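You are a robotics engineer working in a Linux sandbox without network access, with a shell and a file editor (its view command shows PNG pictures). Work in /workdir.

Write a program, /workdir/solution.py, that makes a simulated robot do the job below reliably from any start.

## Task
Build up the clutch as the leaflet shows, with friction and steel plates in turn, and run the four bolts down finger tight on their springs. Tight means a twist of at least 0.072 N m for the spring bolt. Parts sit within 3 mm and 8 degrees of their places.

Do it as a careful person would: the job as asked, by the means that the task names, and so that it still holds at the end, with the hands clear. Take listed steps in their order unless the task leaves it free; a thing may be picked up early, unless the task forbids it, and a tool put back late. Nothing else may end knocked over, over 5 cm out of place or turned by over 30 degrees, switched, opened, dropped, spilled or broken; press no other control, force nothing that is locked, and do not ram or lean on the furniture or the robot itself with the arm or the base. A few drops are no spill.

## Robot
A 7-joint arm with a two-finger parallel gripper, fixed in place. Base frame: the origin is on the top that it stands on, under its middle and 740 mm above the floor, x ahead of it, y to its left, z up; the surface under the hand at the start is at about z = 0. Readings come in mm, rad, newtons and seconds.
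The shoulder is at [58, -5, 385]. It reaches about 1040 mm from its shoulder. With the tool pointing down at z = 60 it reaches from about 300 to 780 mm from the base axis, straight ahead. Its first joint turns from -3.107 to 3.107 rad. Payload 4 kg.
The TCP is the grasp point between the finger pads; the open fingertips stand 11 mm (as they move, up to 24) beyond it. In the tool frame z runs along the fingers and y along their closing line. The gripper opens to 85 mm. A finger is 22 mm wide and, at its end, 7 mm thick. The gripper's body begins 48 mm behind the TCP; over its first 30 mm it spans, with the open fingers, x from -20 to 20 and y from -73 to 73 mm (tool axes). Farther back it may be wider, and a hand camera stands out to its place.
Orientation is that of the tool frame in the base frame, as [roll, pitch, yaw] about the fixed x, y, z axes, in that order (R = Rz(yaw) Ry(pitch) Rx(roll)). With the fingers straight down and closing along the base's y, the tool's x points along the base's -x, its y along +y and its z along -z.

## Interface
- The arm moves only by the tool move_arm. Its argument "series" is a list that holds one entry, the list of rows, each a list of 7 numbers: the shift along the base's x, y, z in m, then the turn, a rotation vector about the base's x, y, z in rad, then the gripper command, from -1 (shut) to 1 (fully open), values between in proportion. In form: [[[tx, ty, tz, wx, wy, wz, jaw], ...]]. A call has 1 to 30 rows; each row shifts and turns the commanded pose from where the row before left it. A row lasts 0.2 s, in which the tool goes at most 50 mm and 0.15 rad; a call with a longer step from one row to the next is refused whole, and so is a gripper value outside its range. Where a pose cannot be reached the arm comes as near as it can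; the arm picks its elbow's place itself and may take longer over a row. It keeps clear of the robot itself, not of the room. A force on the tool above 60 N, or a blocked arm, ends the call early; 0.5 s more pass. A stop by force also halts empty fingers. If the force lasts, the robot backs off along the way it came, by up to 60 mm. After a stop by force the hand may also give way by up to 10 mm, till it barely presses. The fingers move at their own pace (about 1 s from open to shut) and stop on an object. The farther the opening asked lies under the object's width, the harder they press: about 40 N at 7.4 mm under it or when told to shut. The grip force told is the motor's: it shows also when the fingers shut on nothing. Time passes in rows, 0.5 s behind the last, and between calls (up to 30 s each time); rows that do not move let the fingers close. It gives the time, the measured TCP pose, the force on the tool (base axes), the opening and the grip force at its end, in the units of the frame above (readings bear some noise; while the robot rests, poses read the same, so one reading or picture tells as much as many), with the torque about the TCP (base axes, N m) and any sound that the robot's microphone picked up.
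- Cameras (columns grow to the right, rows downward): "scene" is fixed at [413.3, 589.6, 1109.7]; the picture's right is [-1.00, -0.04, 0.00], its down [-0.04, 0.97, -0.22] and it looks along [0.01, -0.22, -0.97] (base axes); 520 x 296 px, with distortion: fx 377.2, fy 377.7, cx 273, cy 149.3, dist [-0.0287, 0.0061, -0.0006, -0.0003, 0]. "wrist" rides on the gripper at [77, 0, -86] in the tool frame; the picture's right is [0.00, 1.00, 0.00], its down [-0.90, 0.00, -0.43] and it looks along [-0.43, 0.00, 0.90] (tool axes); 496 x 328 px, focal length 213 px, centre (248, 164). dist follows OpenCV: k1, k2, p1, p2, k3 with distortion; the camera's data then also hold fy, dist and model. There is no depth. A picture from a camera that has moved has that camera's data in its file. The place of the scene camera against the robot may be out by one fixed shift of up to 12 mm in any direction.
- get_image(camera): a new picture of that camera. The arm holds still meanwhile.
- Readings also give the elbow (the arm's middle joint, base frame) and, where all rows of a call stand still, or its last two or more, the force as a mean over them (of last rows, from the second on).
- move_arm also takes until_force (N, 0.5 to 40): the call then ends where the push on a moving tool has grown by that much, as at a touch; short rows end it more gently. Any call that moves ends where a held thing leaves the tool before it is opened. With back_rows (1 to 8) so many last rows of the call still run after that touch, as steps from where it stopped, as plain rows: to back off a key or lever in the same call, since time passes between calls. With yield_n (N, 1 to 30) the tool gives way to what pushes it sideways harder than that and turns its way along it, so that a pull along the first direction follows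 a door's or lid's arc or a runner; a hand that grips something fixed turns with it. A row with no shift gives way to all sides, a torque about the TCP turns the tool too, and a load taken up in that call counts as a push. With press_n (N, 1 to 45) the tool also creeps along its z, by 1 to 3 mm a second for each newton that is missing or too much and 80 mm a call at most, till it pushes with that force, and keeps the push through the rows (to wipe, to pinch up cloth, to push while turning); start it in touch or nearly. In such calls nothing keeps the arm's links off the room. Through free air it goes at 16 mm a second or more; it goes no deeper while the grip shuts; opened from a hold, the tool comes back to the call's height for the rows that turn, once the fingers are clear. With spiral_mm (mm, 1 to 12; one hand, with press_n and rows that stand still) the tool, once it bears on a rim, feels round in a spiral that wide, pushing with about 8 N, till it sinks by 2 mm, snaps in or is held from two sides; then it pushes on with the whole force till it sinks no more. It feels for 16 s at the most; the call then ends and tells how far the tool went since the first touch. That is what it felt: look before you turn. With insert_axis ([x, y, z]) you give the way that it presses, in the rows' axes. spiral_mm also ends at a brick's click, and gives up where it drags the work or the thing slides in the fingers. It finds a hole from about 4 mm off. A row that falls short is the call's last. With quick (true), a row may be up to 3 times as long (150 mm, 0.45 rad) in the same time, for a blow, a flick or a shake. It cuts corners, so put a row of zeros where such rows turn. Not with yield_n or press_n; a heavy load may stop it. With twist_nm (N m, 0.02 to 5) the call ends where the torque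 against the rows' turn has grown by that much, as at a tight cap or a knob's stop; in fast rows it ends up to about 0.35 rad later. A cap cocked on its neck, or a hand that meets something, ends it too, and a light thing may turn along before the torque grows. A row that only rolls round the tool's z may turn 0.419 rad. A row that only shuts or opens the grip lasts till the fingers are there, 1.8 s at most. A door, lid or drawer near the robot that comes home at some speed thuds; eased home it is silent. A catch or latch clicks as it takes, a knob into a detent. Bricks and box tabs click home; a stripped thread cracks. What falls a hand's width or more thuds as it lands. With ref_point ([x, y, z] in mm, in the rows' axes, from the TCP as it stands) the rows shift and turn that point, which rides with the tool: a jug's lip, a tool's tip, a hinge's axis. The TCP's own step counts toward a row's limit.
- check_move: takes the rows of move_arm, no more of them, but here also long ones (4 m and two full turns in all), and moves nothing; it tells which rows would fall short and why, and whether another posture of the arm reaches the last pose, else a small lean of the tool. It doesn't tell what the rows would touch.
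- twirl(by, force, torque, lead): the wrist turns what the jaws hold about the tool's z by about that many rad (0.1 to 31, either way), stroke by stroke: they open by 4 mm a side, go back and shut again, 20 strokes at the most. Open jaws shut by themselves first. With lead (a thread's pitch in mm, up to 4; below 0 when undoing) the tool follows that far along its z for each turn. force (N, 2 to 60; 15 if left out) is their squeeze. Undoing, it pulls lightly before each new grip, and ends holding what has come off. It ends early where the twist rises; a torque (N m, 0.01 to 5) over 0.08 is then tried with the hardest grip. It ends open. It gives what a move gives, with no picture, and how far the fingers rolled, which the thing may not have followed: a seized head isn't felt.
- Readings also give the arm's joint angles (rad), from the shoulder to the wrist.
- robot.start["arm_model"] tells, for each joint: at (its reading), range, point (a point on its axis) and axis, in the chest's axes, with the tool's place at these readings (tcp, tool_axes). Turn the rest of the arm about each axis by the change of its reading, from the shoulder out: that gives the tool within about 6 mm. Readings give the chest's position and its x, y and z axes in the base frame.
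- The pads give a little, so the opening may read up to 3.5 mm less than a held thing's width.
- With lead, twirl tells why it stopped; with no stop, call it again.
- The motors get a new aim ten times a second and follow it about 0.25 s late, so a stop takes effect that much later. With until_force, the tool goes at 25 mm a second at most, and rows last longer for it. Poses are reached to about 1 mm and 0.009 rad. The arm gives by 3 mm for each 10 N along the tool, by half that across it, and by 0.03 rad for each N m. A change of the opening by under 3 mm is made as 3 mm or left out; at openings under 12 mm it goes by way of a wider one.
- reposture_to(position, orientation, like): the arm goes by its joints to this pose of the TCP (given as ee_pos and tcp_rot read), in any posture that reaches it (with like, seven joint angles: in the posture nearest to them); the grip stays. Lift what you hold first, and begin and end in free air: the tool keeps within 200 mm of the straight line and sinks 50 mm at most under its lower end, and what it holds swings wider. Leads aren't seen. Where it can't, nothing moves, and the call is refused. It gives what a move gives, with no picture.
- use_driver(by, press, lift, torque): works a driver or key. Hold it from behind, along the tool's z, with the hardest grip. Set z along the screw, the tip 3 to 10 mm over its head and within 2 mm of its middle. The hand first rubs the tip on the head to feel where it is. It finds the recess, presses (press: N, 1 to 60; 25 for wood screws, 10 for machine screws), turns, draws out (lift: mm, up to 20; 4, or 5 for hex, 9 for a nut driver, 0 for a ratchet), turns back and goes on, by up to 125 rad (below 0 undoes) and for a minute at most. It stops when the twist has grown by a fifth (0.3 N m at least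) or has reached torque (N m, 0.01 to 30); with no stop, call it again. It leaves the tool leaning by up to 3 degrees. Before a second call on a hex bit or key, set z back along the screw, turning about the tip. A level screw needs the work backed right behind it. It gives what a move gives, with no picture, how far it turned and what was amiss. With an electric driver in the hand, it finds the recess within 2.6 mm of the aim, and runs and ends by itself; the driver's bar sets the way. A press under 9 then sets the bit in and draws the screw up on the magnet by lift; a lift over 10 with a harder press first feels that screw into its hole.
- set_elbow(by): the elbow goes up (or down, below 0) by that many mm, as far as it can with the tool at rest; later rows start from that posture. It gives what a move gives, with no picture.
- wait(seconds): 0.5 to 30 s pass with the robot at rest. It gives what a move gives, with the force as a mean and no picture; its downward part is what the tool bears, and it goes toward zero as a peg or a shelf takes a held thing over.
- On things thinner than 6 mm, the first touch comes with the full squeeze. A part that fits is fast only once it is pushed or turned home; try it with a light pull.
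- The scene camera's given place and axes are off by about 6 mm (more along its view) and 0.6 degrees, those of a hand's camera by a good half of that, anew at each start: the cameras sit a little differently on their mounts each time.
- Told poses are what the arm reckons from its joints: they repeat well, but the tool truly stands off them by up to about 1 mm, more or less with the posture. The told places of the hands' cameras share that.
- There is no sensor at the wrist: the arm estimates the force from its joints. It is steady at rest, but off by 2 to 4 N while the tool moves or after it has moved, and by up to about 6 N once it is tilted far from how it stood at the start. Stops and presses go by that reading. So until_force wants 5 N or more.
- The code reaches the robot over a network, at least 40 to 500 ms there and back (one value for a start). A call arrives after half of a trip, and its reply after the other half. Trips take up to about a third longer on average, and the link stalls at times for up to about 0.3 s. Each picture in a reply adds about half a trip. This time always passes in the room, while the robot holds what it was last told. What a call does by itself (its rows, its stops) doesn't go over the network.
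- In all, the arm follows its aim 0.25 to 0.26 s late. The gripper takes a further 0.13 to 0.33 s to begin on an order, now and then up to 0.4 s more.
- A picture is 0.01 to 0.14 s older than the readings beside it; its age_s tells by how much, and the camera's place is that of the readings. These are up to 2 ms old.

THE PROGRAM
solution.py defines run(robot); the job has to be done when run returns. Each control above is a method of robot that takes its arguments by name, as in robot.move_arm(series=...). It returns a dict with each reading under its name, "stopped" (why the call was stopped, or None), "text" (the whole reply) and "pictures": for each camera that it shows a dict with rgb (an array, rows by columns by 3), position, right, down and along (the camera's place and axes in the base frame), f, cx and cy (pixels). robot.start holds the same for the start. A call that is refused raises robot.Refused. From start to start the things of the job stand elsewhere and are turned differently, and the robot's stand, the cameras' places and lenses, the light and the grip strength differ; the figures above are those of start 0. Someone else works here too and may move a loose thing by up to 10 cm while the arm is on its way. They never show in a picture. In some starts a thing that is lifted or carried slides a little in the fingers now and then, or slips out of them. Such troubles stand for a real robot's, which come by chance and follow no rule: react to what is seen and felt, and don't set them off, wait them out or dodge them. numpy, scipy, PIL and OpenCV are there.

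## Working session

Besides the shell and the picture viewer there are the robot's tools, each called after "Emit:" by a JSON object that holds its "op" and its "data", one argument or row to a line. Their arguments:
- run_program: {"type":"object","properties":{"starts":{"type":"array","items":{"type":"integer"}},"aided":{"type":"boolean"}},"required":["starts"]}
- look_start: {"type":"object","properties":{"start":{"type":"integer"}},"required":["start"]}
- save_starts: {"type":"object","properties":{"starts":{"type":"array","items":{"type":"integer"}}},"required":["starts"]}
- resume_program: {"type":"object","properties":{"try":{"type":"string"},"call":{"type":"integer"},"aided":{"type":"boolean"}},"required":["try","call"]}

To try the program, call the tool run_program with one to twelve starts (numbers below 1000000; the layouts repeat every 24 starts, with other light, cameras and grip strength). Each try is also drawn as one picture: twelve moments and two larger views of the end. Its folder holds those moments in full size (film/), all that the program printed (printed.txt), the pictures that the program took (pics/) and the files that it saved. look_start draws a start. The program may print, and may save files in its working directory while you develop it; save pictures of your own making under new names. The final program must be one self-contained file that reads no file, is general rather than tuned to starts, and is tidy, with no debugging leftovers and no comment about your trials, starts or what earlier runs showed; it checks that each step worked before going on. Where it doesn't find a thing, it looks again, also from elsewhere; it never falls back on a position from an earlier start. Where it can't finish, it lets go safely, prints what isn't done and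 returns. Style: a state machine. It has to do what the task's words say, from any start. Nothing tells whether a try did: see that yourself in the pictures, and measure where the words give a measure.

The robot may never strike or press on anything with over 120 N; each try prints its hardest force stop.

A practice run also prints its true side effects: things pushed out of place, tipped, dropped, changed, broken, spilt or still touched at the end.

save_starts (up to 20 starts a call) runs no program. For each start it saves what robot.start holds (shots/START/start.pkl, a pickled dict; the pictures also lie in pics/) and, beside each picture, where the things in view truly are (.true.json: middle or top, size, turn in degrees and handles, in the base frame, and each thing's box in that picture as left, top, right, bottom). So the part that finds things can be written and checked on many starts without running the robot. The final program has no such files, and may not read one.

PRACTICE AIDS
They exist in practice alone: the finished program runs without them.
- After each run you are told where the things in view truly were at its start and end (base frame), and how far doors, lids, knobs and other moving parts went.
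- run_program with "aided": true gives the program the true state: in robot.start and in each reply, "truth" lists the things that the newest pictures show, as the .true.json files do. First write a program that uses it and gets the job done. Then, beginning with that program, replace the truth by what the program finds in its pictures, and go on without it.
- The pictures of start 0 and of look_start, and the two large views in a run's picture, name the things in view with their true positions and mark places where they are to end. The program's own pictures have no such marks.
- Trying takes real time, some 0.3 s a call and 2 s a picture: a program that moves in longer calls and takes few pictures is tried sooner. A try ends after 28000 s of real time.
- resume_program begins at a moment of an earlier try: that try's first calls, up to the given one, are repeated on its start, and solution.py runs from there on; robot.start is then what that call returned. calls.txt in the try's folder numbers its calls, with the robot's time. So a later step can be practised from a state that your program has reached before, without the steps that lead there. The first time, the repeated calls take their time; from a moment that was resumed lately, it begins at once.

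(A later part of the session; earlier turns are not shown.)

```bash
cd /workdir && cp -r src src_030 && cat src/f_bench.py src/g_eyes.py
```

```text
# ---------------------------------------------------------------------------------------------
# What is known of the bench
# ---------------------------------------------------------------------------------------------

STATION_HALF = 490.0                         # from the basket to the next work place, either way


def basket_solids(pose):
    corners = [Tube(pose @ level(66 * x, 60 * y), 6.5, 0, 12.5) for x in (-1, 1) for y in (-1, 1)]
    return ([Box(pose, (*BASE_HALF, BASE_TOP + 1)), Tube(pose, GEAR_RADIUS, 0, 19),
             Tube(pose, 61.5, 0, FLANGE_TOP), Tube(pose, 61.5, 0, RIM_TOP, 58.9), Tube(pose, 44, 0, HUB_TOP)] + corners
            + [Tube(pose @ level(*post[:2]), 5.5, 0, POST_TOP) for post in POSTS])


class Bench:
    """The fixed things and the parts. In the basket's frame the leaflet stands toward -y."""

    def __init__(self, headroom):
        self.basket = self.leaflet = self.block = None
        self.parts = []
        self.headroom = headroom             # the hand stays above this until the bench is known
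        self.overview = []                   # pictures that show the whole station
        self.rests = []                      # places on the rails where rings have lain
        self.empty = []                      # (kind, place) where a close look found no such part

    def loose(self, *kinds):
        return [part for part in self.parts if part.kind in (kinds or KINDS) and not part.fitted]

    def fitted(self, *kinds):
        return [part for part in self.parts if part.kind in (kinds or KINDS) and part.fitted]

    def missing(self, kind):
        return kind.count - sum(part.kind is kind for part in self.parts)

    def block_solid(self):
        return Box(self.block, (*BLOCK_HALF, BLOCK_TOP))

    def move_block(self, pose):
        """Takes note of a new place of the block, and of what stands on it."""
        for part in self.loose():
            if not part.measured and self.block_solid().distance(part.middle - 20 * UP) < 0 < part.middle[2] - 15:
                part.pose = pose @ self.block.inverse @ part.pose
        self.block = pose

    def fixtures(self):
        found = basket_solids(self.basket)
        found.append(leaflet_solid(self.basket @ level(0, -150), 90) if self.leaflet is None
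                     else leaflet_solid(self.leaflet))
        if self.block is not None:
            found.append(self.block_solid())
            found += [Tube(self.block @ level(x, -23), 6, 0, 27) for x in (-92, -46, 0, 46)]
        return found

    def surroundings(self):
        """Room that is kept clear: behind the leaflet, and over the neighbouring work places."""
        zones = [Box(self.basket @ level(0, -845), (3000, 500, 3000))]
        for side in (-1, 1):
            zones += [Box(self.basket @ level(side * (start + 500), front - 500), (500, 500, height))
                      for start, front, height in ((STATION_HALF, 500, 25), (STATION_HALF, -30, 105),
                                                   (STATION_HALF + 120, -130, 290))]
        return zones

    def things(self, but=None):
        return self.fixtures() + [solid for part in self.parts if part is not but for solid in part.solids()]

    def obstacles(self, but=None):
        """All that the arm must not touch."""
        return STAND + self.surroundings() + self.things(but)

    def airspace(self, but=None):
        """The obstacles for free travel, with a layer over the bench for what is not known."""
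        layer = Tube(level(*SHOULDER[:2]), 3000, 0, self.headroom, 200 if self.headroom > 150 else -1e3)
        return [layer] + (STAND if self.basket is None else self.obstacles(but))

    def hiders(self, place, but=None):
        """The solids near a place that may hide it, shrunk a little so as not to hide too much."""
        return [Shrunk(solid, 0.7) for solid in self.things(but) if solid.distance(place) < 130]

    def clutch_hiders(self, but):
        """What stands up from the basket and may hide its edges or a part in it."""
        return basket_hiders(self.basket) + [Shrunk(solid, 0.7) for part in self.fitted()
                                             if part is not but and part.kind not in RINGS
                                             for solid in part.solids()]

    def alike(self, part):
        """The solids whose colour may be taken for that of a part."""
        kinds = (FRICTION, BOLT) if part.kind is PIN else (part.kind,)
        others = [other for other in self.parts if other.kind in kinds and other is not part and other.measured
                  and not (other.fitted and other.kind in RINGS)]
        return [self.block_solid()] * (part.kind is PIN) + [solid for other in others for solid in other.solids()]

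    def is_another(self, part, place):
        """Whether a place found for a part is that of another of its sort."""
        sort = RINGS if part.kind in RINGS else (part.kind,)
        return any(other is not part and other.kind in sort and (other.measured or part.kind in RINGS)
                   and np.linalg.norm(other.middle - place) < 9 for other in self.parts)

    def candidates(self, kind, pictures):
        """Parts that the pictures suggest and that are not yet known, the likeliest first."""
        hiders = [Tube(self.basket, 61, 0, 40), Tube(self.basket, 61, 0, RIM_TOP, 59),
                  leaflet_solid(self.leaflet)]
        if kind in PLATES:
            found = spot_plates(kind, pictures, self.basket.p, STATION_HALF + 130)
        else:
            found = spot_small(kind, pictures, hiders, (4, 10, 18, 24, 33, 50, 70))
        if kind is BEARING:
            found.append((0.9, self.block((92, -23, 24))))
            for half, floor in ((260, 0), (85, BASE_TOP + 1), (55, PLATE_TOP)):
                found += spot_seal(pictures, self.basket.p, half, floor)
        apart = 40 if kind in PLATES else 14
        rivals = [part.middle for part in self.parts if part.kind is kind
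                  or part.kind not in PLATES and kind not in PLATES]
        if kind in RINGS:
            rivals += [self.basket.p] + [part.middle for part in self.loose(*RINGS)]
        rivals += [place for other, place in self.empty if other is kind]
        own, limit = (STATION_HALF, STATION_HALF + 100) if kind in PLATES else (240, STATION_HALF - 20)
        aside = [abs(self.basket.local(place)[0]) for _, place in found]
        found = [(score - 0.3 * ramp(x, own, own + 100), place) for (score, place), x in zip(found, aside)
                 if x < limit and clearance(STAND + hiders, place[None], table=False) > 0
                 and all(flat_distance(place, other) > apart for other in rivals)]
        ranked = []
        most = 9 if kind is BEARING else kind.count + 3
        for k in strongest([f[0] for f in found], np.array([f[1] for f in found]), apart, most, 0.2):
            score, place = found[k]
            part = Part(kind, Pose(place - kind.middle))
            if kind.circles is not None:
                near = sorted((picture for picture in pictures if picture.sees(place, hiders)),
                              key=lambda picture: np.linalg.norm(picture.camera.p - place))[:3]
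                pose, share = fit_edges(kind, near, place, hiders) if near else (None, 0.0)
                if share < 0.45:
                    continue
                score *= share ** 2
                part.pose = pose if kind in PLATES else part.pose
            ranked.append((score, part))
        return [part for _, part in sorted(ranked, key=lambda item: -item[0])]

    def take_stock(self, pictures, kinds=KINDS):
        """Adds the likeliest candidates for the parts that are missing, and returns them."""
        known = len(self.parts)
        for kind in kinds:
            if pictures and self.missing(kind):
                self.parts += self.candidates(kind, pictures)[:self.missing(kind)]
        return self.parts[known:]

    def floors(self, kind, place):
        """The heights of the level tops at a place on which a part may lie."""
        tops = [(Box(self.basket, (*BASE_HALF, 1)), BASE_TOP + 1), (self.block_solid(), BLOCK_TOP)]
        tops += [(Tube(self.basket, 50, 0, 1), PLATE_TOP)] * len(self.fitted(PRESSURE))
        return [0] + [RAIL_TOP] * (kind in PLATES) + [
            top for solid, top in tops if solid.distance(place * [1, 1, 0]) < 8]

    def has_room(self, pose):
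        """Whether a plate could be at a pose without cutting through the fixed things."""
        edges = [radius * heading(np.arange(72) * PI / 36) + UP for radius in (46, 55)]
        return clearance(self.fixtures(), pose(np.vstack(edges))) > -4

    def measure(self, part, pictures):
        """Fits a part to close pictures of its place; tells whether it is there."""
        kind, place = part.kind, part.middle
        hiders = self.hiders(place, part)
        if kind in PLATES:
            found = [(score, at) for score, at in spot_plates(kind, pictures, place, 120) if score > 0.2]
        else:
            found = spot_small(kind, pictures, hiders, np.arange(2, max(45, place[2] + 25), 3))
        found = [(score - flat_distance(at, place) / 150, at) for score, at in found
                 if flat_distance(at, place) < 25 and (kind in PLATES or not self.is_another(part, at))]
        spot = max(found, key=lambda item: item[0])[1] if found else place
        if kind.circles is None:
            pose, quality = fit_small(kind, pictures, spot, hiders, self.alike(part), self.floors(kind, spot))
        else:
            pose, quality = fit_edges(kind, pictures, spot, hiders, self.floors(kind, spot))
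            if quality < 0.6 and found:
                pose, quality = max((pose, quality), fit_edges(kind, pictures, place, hiders, self.floors(kind, place)),
                                    key=lambda fit: fit[1])
            if kind in PLATES and flat_distance(pose.p, self.basket.p) < 70:
                quality = min(quality - 0.08, face_colour(kind, pictures, pose, self.clutch_hiders(part)))
                quality *= self.has_room(pose)
        note("measure", kind.name, len(pictures), quality, self.basket.local(pose(kind.middle)), np.degrees(pose.tilt))
        if quality > 0.52:
            part.pose, part.measured = pose, True
            if kind in RINGS and pose.p[2] == RAIL_TOP and all(flat_distance(pose.p, p) > 60 for p in self.rests):
                self.rests.append(pose.p)
        return quality > 0.52

    def fit_aslant(self, part, pictures, rough):
        """A score and the pose for a plate that may lean on something or hang on the basket."""
        kind, hiders = part.kind, [Shrunk(solid, 1.5) for solid in self.fixtures()]
        pose, share = trim_flat(kind, pictures, rough, hiders)
        colour = face_colour(kind, pictures, pose, hiders)
        note("aslant", share, colour, self.basket.local(pose.p), np.degrees(pose.tilt), self.has_room(pose))
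        possible = colour > 0.6 and self.has_room(pose) and not self.is_another(part, pose(kind.middle))
        return share * colour * possible, pose

    def guess_aslant(self, part, pictures):
        """The few likeliest poses of such a plate near its place."""
        roughs = sweep_plate(part.kind, pictures, part.middle, basket_solids(self.basket), 14)
        scores, poses = zip(*(self.fit_aslant(part, pictures, rough) for rough in roughs))
        return [poses[k] for k in strongest(scores, np.array([pose.p for pose in poses]), 12, 3, 0.27)]

    def find_on_seat(self, part, pictures):
        """The pose of a part on or above the seat that it was put on, or None if it is not there."""
        kind = part.kind
        hiders = self.clutch_hiders(part)
        fits = [refit(kind, pictures, part.pose.shifted(rise * UP), freedoms((2, 2, 3, 0.05, 0.05, 0.03)),
                      hiders, self.alike(part), kind in (PIN, BOLT)) for rise in (0, 4, 9, 15, 24)]
        if kind is FRICTION:
            fits.append(fit_edges(kind, pictures, self.basket.p + (RIM_TOP + 1) * UP, hiders))
        if kind is BEARING:
            fits.append(fit_edges(kind, pictures, part.middle + 4 * UP, hiders))
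        pose, quality = max(fits, key=lambda fit: fit[1])
        note("seat", kind.name, quality, face_colour(kind, pictures, pose, hiders) if kind in PLATES else 0, pose.offset_from(part.pose))
        if kind in PLATES and face_colour(kind, pictures, pose, hiders) < 0.55:
            return None
        return pose if quality > (0.4 if kind in RINGS else 0.55 if kind is PRESSURE else 0.48) else None

    def clutter(self, pictures, place):
        """The low things near a place, such as rails, that are not among the known solids."""
        grid = Grid(place, 110, 1.5, 10)
        known = [solid for solid in self.things() if solid.distance(place) < 220]
        free = marked = np.zeros(grid.points.shape[:2], bool)
        for picture in pictures:
            seen = picture.at(picture.free * ~picture.cover(known, 2), grid.points) > 0.99
            other = picture.at(off_mat(picture), grid.points) > 0.5
            free, marked = free | seen & ~other, marked | seen & other
        marked = ndimage.binary_opening(marked & ~free, np.ones((2, 2)))
        return Clutter(grid.points[0, 0], grid.cell, marked, RAIL_TOP + 0.5)

    def free_spots(self, radius, near, but=None):
        """Places on the bare mat with room all round and in easy reach, the best first."""
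        grid = Grid(self.basket.p, STATION_HALF, 5.0, 0)
        other, seen = grid.mosaic(self.overview, off_mat)
        room = grid.cell * ndimage.distance_transform_edt(np.pad(seen & (other < 0.5), 1))[1:-1, 1:-1]
        places, room = grid.points[::2, ::2].reshape(-1, 3), room[::2, ::2].ravel()
        for part in self.loose():
            if part is not but:
                room = np.minimum(room, flat_distance(places, part.middle) - part.kind.radius - 5)
        tall = clearance(STAND + [leaflet_solid(self.leaflet), Tube(self.basket, 62, 0, 90)],
                         places[:, None] + 60 * UP, table=False)
        cost = (np.maximum(0, np.abs(flat_distance(places, SHOULDER) - 460) - 60) / 100
                + flat_distance(places, near) / 400 + np.maximum(0, 170 - tall) / 60
                + np.maximum(0, radius + 30 - room) / 40)
        return places[strongest(np.where(room > radius, -cost, -9), places, 70, 4, -8)]


# ---------------------------------------------------------------------------------------------
# Looking
# ---------------------------------------------------------------------------------------------

class Eyes:
    """Aims the hand camera, and fills the bench with what it sees."""

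    def __init__(self, arm, bench):
        self.arm, self.bench = arm, bench
        self.mount = NO_SHIFT                # where the hand camera is, from where it is told to be
        self.mat = None
        self.offsets = []                    # the camera's told places on the tool

    def snap(self):
        """A picture. The tool's pose comes from the camera's, as the last reading may be older."""
        data = self.arm.robot.get_image(camera="wrist")["pictures"]["wrist"]
        camera = told_camera(data)
        self.offsets.append((self.arm.pose.inverse @ camera).offset_from(CAMERA_ON_TOOL))
        tool = camera @ CAMERA_ON_TOOL.nudged(np.median(self.offsets, 0)).inverse
        return Picture(data, self.mount, tool, self.arm.opening, self.mat)

    @staticmethod
    def aim(target, distance, yaw, slant):
        """The tool's pose for a view toward yaw, slant off the vertical, clear of the fingers."""
        R = rot_z(yaw) @ rot_y(0.33 - slant) @ tool_down(0)
        sight = heading(yaw) * np.sin(slant) - UP * np.cos(slant)
        return Pose(target - distance * sight - R @ CAMERA_ON_TOOL.p, R)

    def look(self, target, distance, slant=0.2, yaw=None, hiders=(), unlike=()):
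        """Takes a picture of a place, from as near to the wished view as the arm can get.

        The view is not blocked by the hiders, and differs from those of the pictures in unlike.
        """
        arm, solids, views = self.arm, self.arm.solids(), []
        for way, lean, span in itertools.product(np.arange(16) * PI / 8 + (yaw or 0.0),
                                                 np.arange(-0.35, 1.0, 0.15), (1.0, 1.2, 1.5)):
            pose = self.aim(target, span * distance, way, lean)
            sight = unit(pose(CAMERA_ON_TOOL.p) - target)
            cost = 1.5 * abs(abs(lean) - slant) + 0.3 * (lean < 0) + 2.5 * (span - 1)
            cost += 0 if yaw is None else abs(wrap(way - yaw))
            cost += 0.15 * angle_between(pose.R, arm.pose.R)
            cost += sum(3 * max(0, 1.3 * slant - np.arccos(min(1, sight @ unit(other.camera.p - target))))
                        for other in unlike)
            views.append((cost, pose))
        way = np.linspace(0, 1, 40)[4:, None]
        ranked = []
        for cost, pose in sorted(views, key=lambda view: view[0]):
            if len(ranked) >= 4 and cost > min(item[0] for item in ranked):
                break
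            if (arm.hand_gaps(pose.p[None], pose.R[None], solids)[0] < 8 or 0 > clearance(
                    list(hiders) + STAND, target + way * (pose(CAMERA_ON_TOOL.p) - target), 6, False)):
                continue
            best = arm.choose(pose, solids, arm.joints)
            if best:
                ranked.append((cost + 0.5 * best[0], pose))
        for _, pose in sorted(ranked, key=lambda item: item[0])[:4]:
            try:
                arm.travel(pose)
            except NoWay:
                continue
            return self.snap()
        raise NoWay("no view of a place")

    def look_round(self, views):
        """Pictures for those of the views, given as arguments of look, that can be had."""
        pictures = []
        for view in views:
            try:
                pictures.append(self.look(*view))
            except NoWay:
                continue
        return pictures

    def find_basket(self):
        """Finds the basket and returns a picture of it from above."""
        scene = Picture(self.arm.robot.get_image(camera="scene")["pictures"]["scene"])
        places = [pose.p for pose in sorted(spot_baskets(scene), key=lambda pose: pose.p[0] < 150)]
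        places += [SHOULDER * [1, 1, 0] + 470 * heading(turn) for turn in (0, 0.6, -0.6, 1.2, -1.2)]
        for place in places:
            for picture in self.look_round([(place, 440, 0.1)]):
                basket = locate_basket(picture, place)
                if basket is None:
                    continue
                self.mat = mat_colour(picture, basket)
                picture.set_mat(self.mat)
                scene.set_mat(mat_colour(scene, basket))
                self.bench.basket = face_leaflet([picture, scene], basket)
                if self.bench.basket is not None:
                    return picture
        raise Trouble("the clutch basket was not found")

    def learn_station(self):
        """Finds the fixed things, and the error of the hand camera's mount by views of the basket."""
        bench = self.bench
        pictures = [self.find_basket()]
        bench.headroom = 110
        outward = bearing_of(bench.basket.p - SHOULDER)
        for height, distance, views in ((50, 300, ((0.45, 1), (0.45, -1), (0.45, 0))),
                                        (70, 190, ((0.5, 1), (0.5, -1), (0.5, 0), (0.1, 0)))):
            pictures += self.look_round((bench.basket.p + height * UP, distance, slant,
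                                         outward + side * PI / 2, bench.fixtures()[-1:])
                                        for slant, side in views)
            bench.basket, share, self.mount = calibrate(pictures, bench.basket, self.mount)
            bench.leaflet = locate_leaflet(pictures, bench.basket)
            bench.headroom = 90
        if share < 0.5:
            raise Trouble("the basket could not be measured")
        bench.overview = pictures + self.survey()
        bench.leaflet = locate_leaflet(bench.overview, bench.basket)
        if bench.leaflet is None:
            raise Trouble("the leaflet was not found")
        bench.block = locate_block(bench.overview, bench.basket.p, STATION_HALF, bench.fixtures())
        if bench.block is None:
            raise Trouble("the spring block was not found")
        bench.take_stock(bench.overview)
        bench.headroom = 24

    def survey(self, radius=300, turn=0.0):
        """Pictures of the whole station."""
        hiders = [leaflet_solid(self.bench.leaflet or self.bench.basket @ level(0, -158))]
        places = [self.bench.basket(radius * heading(turn + k * PI / 4)) for k in range(5)]
        if flat_distance(places[0], self.arm.pose.p) > flat_distance(places[-1], self.arm.pose.p):
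            places.reverse()
        return self.look_round((place, 400, 0.2, None, hiders) for place in places)

    def look_about(self, place):
        """Pictures from three sides of the bench round a place."""
        pictures, leaflet = [], [leaflet_solid(self.bench.leaflet)]
        for _ in range(3):
            pictures += self.look_round([(place, 270, 0.4, None, leaflet, pictures)])
        return pictures

    def follow_block(self):
        """Finds the block again, as it is light and may have been pushed."""
        bench = self.bench
        hiders = basket_solids(bench.basket) + [leaflet_solid(bench.leaflet)]
        pictures = self.look_round([(bench.block.p + BLOCK_TOP * UP, 280, 0.2, None, hiders)])
        pose, share = fit_outline(pictures, BLOCK_OUTLINE, bench.block, freedoms((3, 3, 0, 0, 0, 0.03)),
                                  (4, 3, 2, 1.5), lambda _: hiders)
        note("block", share, pose.offset_from(bench.block))
        if share < 0.5:
            pictures += self.survey()
            pose = locate_block(pictures, bench.basket.p, STATION_HALF, hiders) if pictures else None
            note("block anew", pose and pose.offset_from(bench.block))
        if pose is not None:
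            bench.move_block(pose)

    def inspect(self, part, yaw=None):
        """Measures a part in close pictures and returns them, or None if it is not there."""
        bench, pictures = self.bench, []
        distance, slant = (215, 0.35) if part.kind in PLATES else (165, 0.62)
        for count in (0, 2, 3, 2):
            hiders = bench.hiders(part.middle, part)
            blocking = [solid for solid in hiders if solid.distance(part.middle + 30 * UP) < 60]
            target = part.middle + 4 * UP
            while clearance(blocking, target[None] + 15 * UP, table=False) < 0:
                target = target + 10 * UP
            view = target, distance, slant, None if pictures else yaw
            pictures += (self.look_round([(*view, blocking, pictures)])
                         or [self.look(*view, [leaflet_solid(bench.leaflet)], pictures)])
            if count and bench.measure(part, pictures[-count:]):
                return pictures
        for guess in bench.guess_aslant(part, pictures) if part.kind in PLATES else ():
            pictures = []
            for side in (-0.6, 0.6):
                pictures += self.look_round([(guess.p, 190, 0.25 + guess.tilt / 3, bearing_of(-guess.axis) + side,
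                                              [leaflet_solid(bench.leaflet)], pictures)])
            score, pose = bench.fit_aslant(part, pictures, guess) if pictures else (0, None)
            if score > 0.38:
                part.pose, part.measured = pose, True
                return pictures
        return None

    def verify(self, part):
        """The pose of a part on or above its seat, or None. In doubt it takes a second look."""
        pictures, leaflet = [], [leaflet_solid(self.bench.leaflet)]
        for _ in range(2):
            for _ in range(2):
                pictures.append(self.look(part.middle, 170, 0.5, None, leaflet, pictures))
            pose = self.bench.find_on_seat(part, pictures[-2:])
            if part.sits_at(pose):
                break
        return pose

    def drift(self, picture, name, held):
        """How far the basket or the block seems shifted as the arm stands now."""
        bench = self.bench
        if name not in ("basket", "block"):
            return NO_SHIFT
        pose, outline = (bench.basket, BASKET_OUTLINE) if name == "basket" else (bench.block, BLOCK_OUTLINE)
        hiders = bench.clutch_hiders(held) + held.kind.solids(held.pose)
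        for span in (0, 24 if name == "block" else 6):
            start = slide_outline([picture], outline, pose, span, 1.5, lambda _: hiders)
            found, share = fit_outline([picture], outline, start, freedoms((2, 2, 2, 0, 0, 0.01 + span / 400)),
                                       (3, 2, 1.5, 1.5), lambda _: hiders)
            note("drift", share, found.offset_from(pose))
            if share > 0.45:
                if span and name == "block":
                    bench.move_block(level(*found.p[:2], 0, found.yaw))
                return found @ pose.inverse
        return NO_SHIFT
```

```bash
cd /workdir && awk 'length>110 {print FILENAME":"FNR": "length": "$0}' src/*.py; cat devbase.py dev3.py
```

```text
src/b_arm.py:244: 114:         return self.follow(start, middle, None, solids, splits) and self.follow(middle, end, pose, solids, splits)
src/d_shapes.py:162: 111:         fits.append(fit_outline(pictures, BLOCK_OUTLINE, pose, freedoms((6, 6, 0, 0, 0, 0.06)), (4, 3, 2, 1.5),
src/e_parts.py:34: 114:     return with_glare(picture, ramp(picture.yellow - 0.2 * picture.red, 0.14, 0.34) * ramp(picture.red, 0.2, 0.42)
src/e_parts.py:214: 114:     cells = np.stack(np.meshgrid(place[0] + ticks, place[1] + ticks, cell * np.arange(layers), indexing="ij"), -1)
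src/e_parts.py:217: 111:     colour = sum(sample(kind.colour(picture) * picture.free, uv) for picture, (uv, *_) in zip(pictures, views))
src/e_parts.py:221: 121:         matches = [(plain * ramp(np.abs(normal @ unit(np.float32(way))), 0.35, 0.15), uv) for uv, plain, normal in views]
src/e_parts.py:222: 128:         return np.uint8(weight * sum(sample(cv2.blur(cv2.dilate(match, np.ones((3, 3))), (3, 3)), uv) for match, uv in matches))
src/e_parts.py:256: 119:     return fit_outline(pictures, kind.outline, pose, free, (2.5, 2, 1.5, 1.5), lambda at: hiders + kind.own_hiders(at))
src/f_bench.py:11: 119:              Tube(pose, 61.5, 0, FLANGE_TOP), Tube(pose, 61.5, 0, RIM_TOP, 58.9), Tube(pose, 44, 0, HUB_TOP)] + corners
src/f_bench.py:41: 114:             if not part.measured and self.block_solid().distance(part.middle - 20 * UP) < 0 < part.middle[2] - 15:
src/f_bench.py:88: 111:         others = [other for other in self.parts if other.kind in kinds and other is not part and other.measured
src/f_bench.py:90: 114:         return [self.block_solid()] * (part.kind is PIN) + [solid for other in others for solid in other.solids()]
src/f_bench.py:173: 120:                 pose, quality = max((pose, quality), fit_edges(kind, pictures, place, hiders, self.floors(kind, place)),
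src/f_bench.py:178: 119:         note("measure", kind.name, len(pictures), quality, self.basket.local(pose(kind.middle)), np.degrees(pose.tilt))
src/f_bench.py:181: 114:             if kind in RINGS and pose.p[2] == RAIL_TOP and all(flat_distance(pose.p, p) > 60 for p in self.rests):
src/f_bench.py:211: 137:         note("seat", kind.name, quality, face_colour(kind, pictures, pose, hiders) if kind in PLATES else 0, pose.offset_from(part.pose))
src/g_eyes.py:166: 114:                 pictures += self.look_round([(guess.p, 190, 0.25 + guess.tilt / 3, bearing_of(-guess.axis) + side,
src/g_eyes.py:194: 111:             found, share = fit_outline([picture], outline, start, freedoms((2, 2, 2, 0, 0, 0.01 + span / 400)),
src/h_plan.py:197: 116:                 if not pinch.sure or clearance(own, hold(finger_points(round(pinch.width + 6))), table=False) > 0.3:
src/i_hand.py:89: 111:             found, quality = refit(kind, [picture], pose, freedoms(spread, tool.R), [], self.bench.alike(part))
src/i_hand.py:94: 122:             for pitch, x, z, roll in itertools.product((0, -0.25, 0.25, -0.5, 0.5), (0, -6, 6), (0, 5), (0, -0.12, 0.12)):
src/i_hand.py:98: 116:                     fits.append((found, quality - 0.04 - (abs(tool.local(found.p)[1] - tool.local(pose.p)[1]) > 8)))
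src/i_hand.py:102: 129:         note("hold", kind.name, len(fits), fits[0][1], quality, found.offset_from(pose).reshape(2, 3) @ tool.R, self.arm.opening)
src/i_hand.py:144: 113:         if target.name != "bench" and (arm.pose.p[2] > tool.p[2] + 4 or flat_distance(arm.pose.p, tool.p) > 5.5):
src/i_hand.py:182: 115:         strokes += [[[0, 0, 0, 0, 0, side * 3 * STEP_RAD, 1.0]] * 4 for side in [1] + [-1] * int(period / 0.1 + 1)]
src/i_hand.py:202: 153:             note("twirl", reading["fingers rolled"], arm.pose((0, 0, 20)) - bolt.pose.p, np.degrees(lean_of(arm.pose.R)), arm.opening, arm.stopped[:100])
src/i_hand.py:206: 115:             arm.line(Pose(vec(*head[:2], height + hold.p[2]), swing(arm.pose.axis, -UP) @ arm.pose.R), 4, touch=12)
src/j_job.py:199: 111:                     self.grip, self.target, self.fallbacks = grip, target, fallbacks(bench, part, grip, target)
import pickle, time as _time, sys, os, traceback
LOG=[]; TAG=['']; CALLS=[0]; ARM=[None]
np.set_printoptions(suppress=True,linewidth=220,precision=3)
def _f(v):
    if isinstance(v,np.ndarray):
        v=v.ravel()
        if len(v)==6: return '[%.1f %.1f %.1f | %.1f %.1f %.1f]'%(*v[:3],*np.degrees(v[3:]))
        return '['+' '.join('%.1f'%x for x in v)+']'
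    if isinstance(v,(float,np.floating)): return '%.2f'%v
    return str(v)
def note(*a): print('#%d/%d %.0fs'%(CALLS[0],len(LOG)-1,ARM[0].reading['time'] if ARM[0] else 0),*[_f(v) for v in a])
_snap=Eyes.snap; LAST=[None]
def snap(self):
    p=_snap(self); r=LAST[0]; data=r["pictures"]["wrist"]
    LOG.append(dict(data={k:v for k,v in data.items() if k!='rgb'},tool=(p.tool.p,p.tool.R),opening=self.arm.opening,mount=(self.mount.p,self.mount.R),mat=self.mat,truth=r.get('truth'),q=self.arm.joints,time=self.arm.reading['time'],tag=TAG[0],call=CALLS[0]))
    return p
Eyes.snap=snap
class Proxy:
    def __init__(s,r): s._r=r; s.start=r.start; s.Refused=r.Refused
    def __getattr__(s,n):
        f=getattr(s._r,n)
        def g(**k):
            CALLS[0]+=1; LAST[0]=f(**k); return LAST[0]
        return g
def run(robot):
    try: body(Proxy(robot))
    except Exception: print(traceback.format_exc())
    pickle.dump(LOG,open('log.pkl','wb'))
    print('\n'*40+' '*3000)
def pr(arm,tag=''):
    r=arm.reading; note(tag,r['ee_pos'],r['tcp_rot'],'w',r['grip_width'],r['grasp_force'],'F',r['contact_force'],'M',r['moment'],(r['stopped'] or '')[:90],{k:v for k,v in r.items() if k not in ('stopped','text','time','ee_pos','tcp_rot','contact_force','moment','grip_width','grasp_force','joint angles','elbow',"joints allow a turn about the tool's z of",'chest position','chest axes','truth','pictures') and not k.startswith('stopped') and not k.startswith('hardest')} or '')
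def tr(name,b,near=None,d=70,src=None):
    out=[t for t in (src or LOG[-1]).get('truth') or [] if name in t['name'] and (near is None or flat_distance(t['centre'],near)<d)]
    for t in out: print('      T',t['name'],_f(b.local(t['centre'])),'yaw %.0f'%wrap(t['yaw']-np.degrees(b.yaw),360),'tilt',t['tilt'])
    return out
_call=Arm.call
def call(self,control,**k):
    try: return _call(self,control,**k)
    except NoWay as e:
        if control=='reposture_to': print('#%d REFUSED'%CALLS[0],np.round(self.joints,2).tolist(),np.round(k['like'],2).tolist(),self.pose.p.round().tolist(),np.round(k['position']).tolist(),self.load is not None,str(e)[25:70])
        raise
Arm.call=call
START=int(os.getcwd().split('start')[-1].split('_')[0]) if 'start' in os.getcwd() else -1
def _wrap(name):
    f=getattr(Job,name)
    def g(self):
        TAG[0]=(name,self.part.kind.name if self.part else '',len(self.bench.fitted())); t0=_time.time()
        if name=='choose': save(self)
        try: nxt=f(self)
        except Trouble as e:
            note('!!',name,TAG[0][1:],'tcp',self.bench.basket.local(self.arm.pose.p) if self.bench.basket else '','w',self.arm.opening,self.arm.stopped[:80]); raise
        except Exception: print('!!BUG',traceback.format_exc()); raise
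        b=self.bench.basket; part=self.part
        if name=='learn':
            LOG[-1]['basket']=(b.p,b.R,self.eyes.mount.p,self.eyes.mount.R); LOG[-1]['more']=(self.bench.leaflet.p,self.bench.leaflet.R,self.bench.block.p,self.bench.block.R)
            saveov(self)
        if name in ('learn','search'): note(name,[(p.kind.name[:3],b.local(p.middle).round().astype(int).tolist()) for p in self.bench.loose() if name=='learn' or p.kind is self.steps_left[0]])
        if name=='inspect':
            note('=====',len(self.bench.fitted()),part.kind.name,b.local(part.middle),'tilt %.0f'%np.degrees(part.pose.tilt),len(self.pictures)); tr(part.kind.name,b,part.middle,20)
        if name=='plan':
            grip=self.grip; note('plan',self.target.name,np.degrees(self.target.poses[0].tilt),'w',grip.pinch.width,grip.gape,'lean',np.degrees(lean_of(grip.start.R@grip.hold.R)),grip.hold.local(grip.pinch.frame.p),'t',_time.time()-t0)
        if name=='check':
            note('check',part.kind.name,part.fitted,part.tight,nxt.__name__)
            if not part.fitted: tr(part.kind.name,b,part.middle,25)
        return nxt
    g.__name__=name; setattr(Job,name,g)
for _n in 'learn choose search inspect plan pick put check ease tighten dropped recover finish give_up'.split(): _wrap(_n)
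def saveov(job):
    pickle.dump([(p.rgb.astype(np.uint8),p.told.p,p.told.R,p.focal,p.centre,p.tool.p,p.tool.R,p.opening) for p in job.bench.overview],open('ov.pkl','wb'))
def save(job):
    b=job.bench
    CK[CALLS[0]]=dict(fix=[(x.p,x.R) for x in (b.basket,b.leaflet,b.block,job.eyes.mount)],mat=job.eyes.mat,parts=[(p.kind.name,p.pose.p,p.pose.R,p.measured,p.fitted,p.tight) for p in b.parts],jaw=job.arm.jaw,model=job.arm.robot.start,time=job.arm.reading['time'],hints={k.name:v for k,v in job.hints.items()},rests=list(b.rests))
    CK[CALLS[0]]['model']={k:v for k,v in job.arm.robot.start.items() if k in ('arm_model','chest position','chest axes','ee_pos','tcp_rot','grip_width')}
    pickle.dump(CK,open('ck.pkl','wb')); pickle.dump(LOG,open('log.pkl','wb'))
CK={}
def restore(robot,run,call):
    d=f'/workdir/runs/{run}_start{START}'; c=pickle.load(open(d+'/ck.pkl','rb'))[call]
    robot.start=c['model']; job=Job(robot); b=job.bench; job.arm.call('wait',seconds=0.5); CALLS[0]+=call
    b.basket,b.leaflet,b.block,job.eyes.mount=[Pose(*x) for x in c['fix']]; job.eyes.mat=c['mat']; b.headroom=24; job.arm.jaw=c['jaw']; b.rests=c.get('rests',[])
    K={k.name:k for k in KINDS}; b.parts=[Part(K[n],Pose(p,R),m[0],False,*m[1:]) for n,p,R,*m in c['parts']]; job.hints={K[k]:v for k,v in c['hints'].items()}
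    b.overview=[Picture(dict(rgb=rgb,position=p,right=R[:,0],down=R[:,1],along=R[:,2],f=f[0],cx=cc[0],cy=cc[1]),job.eyes.mount,Pose(tp,tR),o,c['mat']) for rgb,p,R,f,cc,tp,tR,o in pickle.load(open(d+'/ov.pkl','rb'))]
    saveov(job); return job
RESUME=None
def body(robot):
    job=restore(robot,*RESUME) if RESUME else Job(robot); ARM[0]=job.arm; JOB.append(job)
    job.run(job.choose if RESUME else job.learn); note('end',len(job.bench.fitted()),'cpu',_time.process_time())
JOB=[]
```

```bash
cd /workdir && sed -n 150,167p src/d_shapes.py; sed -n 25,40p src/e_parts.py; sed -n 205,262p src/e_parts.py; sed -n 180,219p src/h_plan.py; grep -n "lean_of" src/*.py
```

```text
def locate_block(pictures, near, half, hiders):
    """The pose of the wooden block that holds the springs, or None."""
    def template(x, y):
        beyond = np.maximum(np.abs(x) - BLOCK_HALF[0], np.abs(y) - BLOCK_HALF[1])
        return [(beyond < 0, 1.0), ((beyond > 4) & (beyond < 20), -1.0)]

    grid = Grid(near, half, 3.0, BLOCK_TOP)
    wood, _ = grid.mosaic(pictures, brownish)
    score, rough = grid.matches(wood, template, 145, np.radians(np.arange(0, 180, 3)), 1, 1)[0]
    fits = []
    for pose in (level(*rough.p[:2], 0, rough.yaw + turn) for turn in (0, PI)):
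        pose = slide_outline(pictures, BLOCK_OUTLINE, pose, 8, 2, lambda _: hiders)
        fits.append(fit_outline(pictures, BLOCK_OUTLINE, pose, freedoms((6, 6, 0, 0, 0, 0.06)), (4, 3, 2, 1.5),
                                lambda _: hiders))
    pose, share = max(fits, key=lambda fit: scan_outline(pictures, BLOCK_HOLES, [fit[0]])[0])
    return pose if score > 0.4 and share > 0.4 else None


def brassy(picture):
    share = np.maximum(ramp(picture.yellow - 1.3 * picture.red, 0.06, 0.26),
                       ramp(picture.yellow, 0.6, 0.75) * ramp(picture.red, 0.5, 0.42))
    share *= ramp(picture.yellow, 0.15, 0.35)
    shine = ramp(picture.bright, 0.5, 0.8) * ramp(picture.yellow, 0.2, 0.3)
    return with_glare(picture, np.maximum(share, shine * (cv2.dilate(share, np.ones((3, 3))) > 0.5)))


def coppery(picture):
    return with_glare(picture, ramp(picture.yellow - 0.2 * picture.red, 0.14, 0.34) * ramp(picture.red, 0.2, 0.42)
                      * ramp(picture.yellow - 1.3 * picture.red, 0.25, 0.1))


def grey_or_red(picture):
    return np.maximum(greyish(picture), ramp(picture.red - picture.yellow, 0.03, 0.12))

        found.append(int(scores.argmax()))
        scores[flat_distance(places, places[found[-1]]) < apart] = -9
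    return found


def sweep_plate(kind, pictures, place, solids, count):
    """Rough poses, the likeliest first, of a plate that may lie aslant or high up near a place."""
    cell, rim, layers = 3.0, 20, 44
    ticks = cell * np.arange(-58, 59)
    cells = np.stack(np.meshgrid(place[0] + ticks, place[1] + ticks, cell * np.arange(layers), indexing="ij"), -1)
    views = [(picture.project(cells).astype(np.float32), *picture.edge_planes()) for picture in pictures]
    weight = np.float32(30 * (clearance(solids, cells[..., None, :], table=False) > 1.5))
    colour = sum(sample(kind.colour(picture) * picture.free, uv) for picture, (uv, *_) in zip(pictures, views))

    @functools.cache
    def edges_along(way):
        matches = [(plain * ramp(np.abs(normal @ unit(np.float32(way))), 0.35, 0.15), uv) for uv, plain, normal in views]
        return np.uint8(weight * sum(sample(cv2.blur(cv2.dilate(match, np.ones((3, 3))), (3, 3)), uv) for match, uv in matches))

    top = kind.drums[0][2]
    edges = arc(55.6, 0, 40) + (arc(kind.drums[0][3] + 1, 0, 32) if kind in RINGS else arc(15, 12, 12))
    face, colour, found = arc(50, 0, 24).points, np.uint8(weight * colour), []
    for lean in (vec(x + y % 2 / 2, 0.87 * y, 0) * 0.15 for x in range(-9, 9) for y in range(-9, 10)):
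        R, low = rot(lean), int(np.ceil(56 * np.sin(np.linalg.norm(lean)) / cell))
        if np.linalg.norm(lean) > 1.15:
            continue
        ways = np.round(3 * edges.tangents @ R.T * np.sign(edges.tangents @ R[0] + 1e-9)[:, None])
        score = np.zeros(np.subtract(cells.shape[:3], (2 * rim, 2 * rim, 2 * max(low, 4))), np.uint16)
        corners = np.round(np.vstack([edges.points, face]) @ R.T / cell + (rim, rim, low)).astype(int)
        for volume, corner in zip([*map(edges_along, map(tuple, ways))] + [colour] * len(face), corners):
            score += volume[tuple(map(slice, corner, corner + score.shape))]
        for _ in range(3):
            k = np.array(np.unravel_index(score.argmax(), score.shape))
            found.append((int(score.max()), Pose(cells[tuple(k + (rim, rim, low))] - top * R[:, 2], R)))
            score[tuple(map(slice, np.maximum(k - 4, 0), k + 5))] = 0
    poses = []
    for _, pose in sorted(found, key=lambda item: -item[0]):
        if all(np.linalg.norm(pose.offset_from(other) * [1, 1, 1, 50, 50, 0]) > 13 for other in poses):
            poses.append(pose)
    return poses[:count]


def trim_flat(kind, pictures, pose, hiders, loose=1):
    """Moves a flat part onto its edges from a rough pose; returns the pose and the share that fits."""
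    lean = 0.12 * loose * (kind is not BEARING)
    pose, _ = fit_outline(pictures, kind.circles, pose, freedoms((6, 6, 6 * loose, lean, lean, 0)),
                          (7, 5, 4, 3, 2) if lean else (2,), lambda _: hiders)
    if kind.marks is not None:
        poses = [pose.turned(turn) for turn in np.arange(-PI / kind.repeats, PI / kind.repeats, 0.015)]
        pose = poses[scan_outline(pictures, kind.marks, poses, lambda _: hiders).argmax()]
    free = freedoms((4, 4, 4 * loose, lean, lean, 0.06 * (kind is not BEARING)))
    return fit_outline(pictures, kind.outline, pose, free, (2.5, 2, 1.5, 1.5), lambda at: hiders + kind.own_hiders(at))


def fit_edges(kind, pictures, middle, hiders, floors=()):
    """The pose of a flat part near a place and the share of its edges that fit.

    Lying level on one of the floors, given by their heights, counts as the likelier pose.
        goals = np.array([goal.R for goal in target.poses])
        own = kind.solids(NO_SHIFT)[:1 if kind in PLATES else 3]
        for pinch, lean, flip in itertools.product(target.pinches or PINCHES[kind],
                                                   np.radians(np.arange(-50, 51, 5)), (0, PI)):
            if not pinch.sure and round(np.degrees(lean)) % 15:
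                continue
            upward = pose.R[2] @ pinch.frame.R
            slope = np.arctan2(upward[0], upward[2]) if upward[2] < 0.97 and kind not in PLATES else 0.0
            R = pinch.frame.R @ rot_y(lean + slope) @ tool_down(flip)
            last = lean_of(goals @ R).min()
            if last > target.lean + 0.01:
                continue
            depths = [*np.arange(pinch.depth, 1, -1.5)] + [pinch.frame.p[2] - 0.6] * (kind in RINGS)
            asides = (0, -4, 4, -7, 7) if abs(lean) > 0.25 and kind not in PLATES else (0,)
            asides = asides if pinch.sure else (0, -4, 4, -7, 7, -9.5, 9.5)
            for depth, aside in itertools.product(depths, asides):
                hold = Pose(pinch.frame.p + R @ (aside, 0, depth - finger_reach(pinch.width)), R)
                if not pinch.sure or clearance(own, hold(finger_points(round(pinch.width + 6))), table=False) > 0.3:
                    cost = pinch.cost + lean ** 2 + last ** 2 + 0.3 * abs(lean) + 0.07 * abs(aside)
                    cost += 4 * (1 / depth - 1 / pinch.depth) + 0.06 * (pinch.depth - depth)
                    found.append((cost, pinch, hold))
        if found and abs(pose.axis[2]) <= 0.97 and kind not in PLATES:
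            tips = pose([hold(finger_points(round(pinch.width + 3))[:42]) for _, pinch, hold in found])
            near = [solid for solid in self.solids if solid.distance(tips[:, 0]).min() < 45]
            found = list(itertools.compress(found, clearance(near, tips) > 0.3))
        return sorted(found, key=lambda item: item[0])

    def plan(self, target):
        """The best grip for putting the part on a target, or None."""
        best, self.work = (np.inf, None), 0
        for cost, pinch, hold in self.holds(target):
            if cost + 0.4 >= best[0] or self.work > (30000 if best[1] is None else 6000):
                break
            taking, grip = self.best_grip(pinch, hold)
            if cost + taking < best[0]:
                total = cost + taking + self.best_goal(pinch, hold, target)[0]
                best = min(best, (total, grip), key=lambda item: item[0])
        return best[1]


src/h_plan.py:79:def lean_of(R):
src/h_plan.py:144:                    costs += [3 * max(0, lean_of(tool.R) - lean_of(hold.R) - 0.15) ** 2 for tool in tools]
src/h_plan.py:166:        goals = [goal for goal in target.poses if lean_of(goal.R @ hold.R) < target.lean + 0.02]
src/h_plan.py:189:            last = lean_of(goals @ R).min()
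src/i_hand.py:202:            note("twirl", reading["fingers rolled"], arm.pose((0, 0, 20)) - bolt.pose.p, np.degrees(lean_of(arm.pose.R)), arm.opening, arm.stopped[:100])
```

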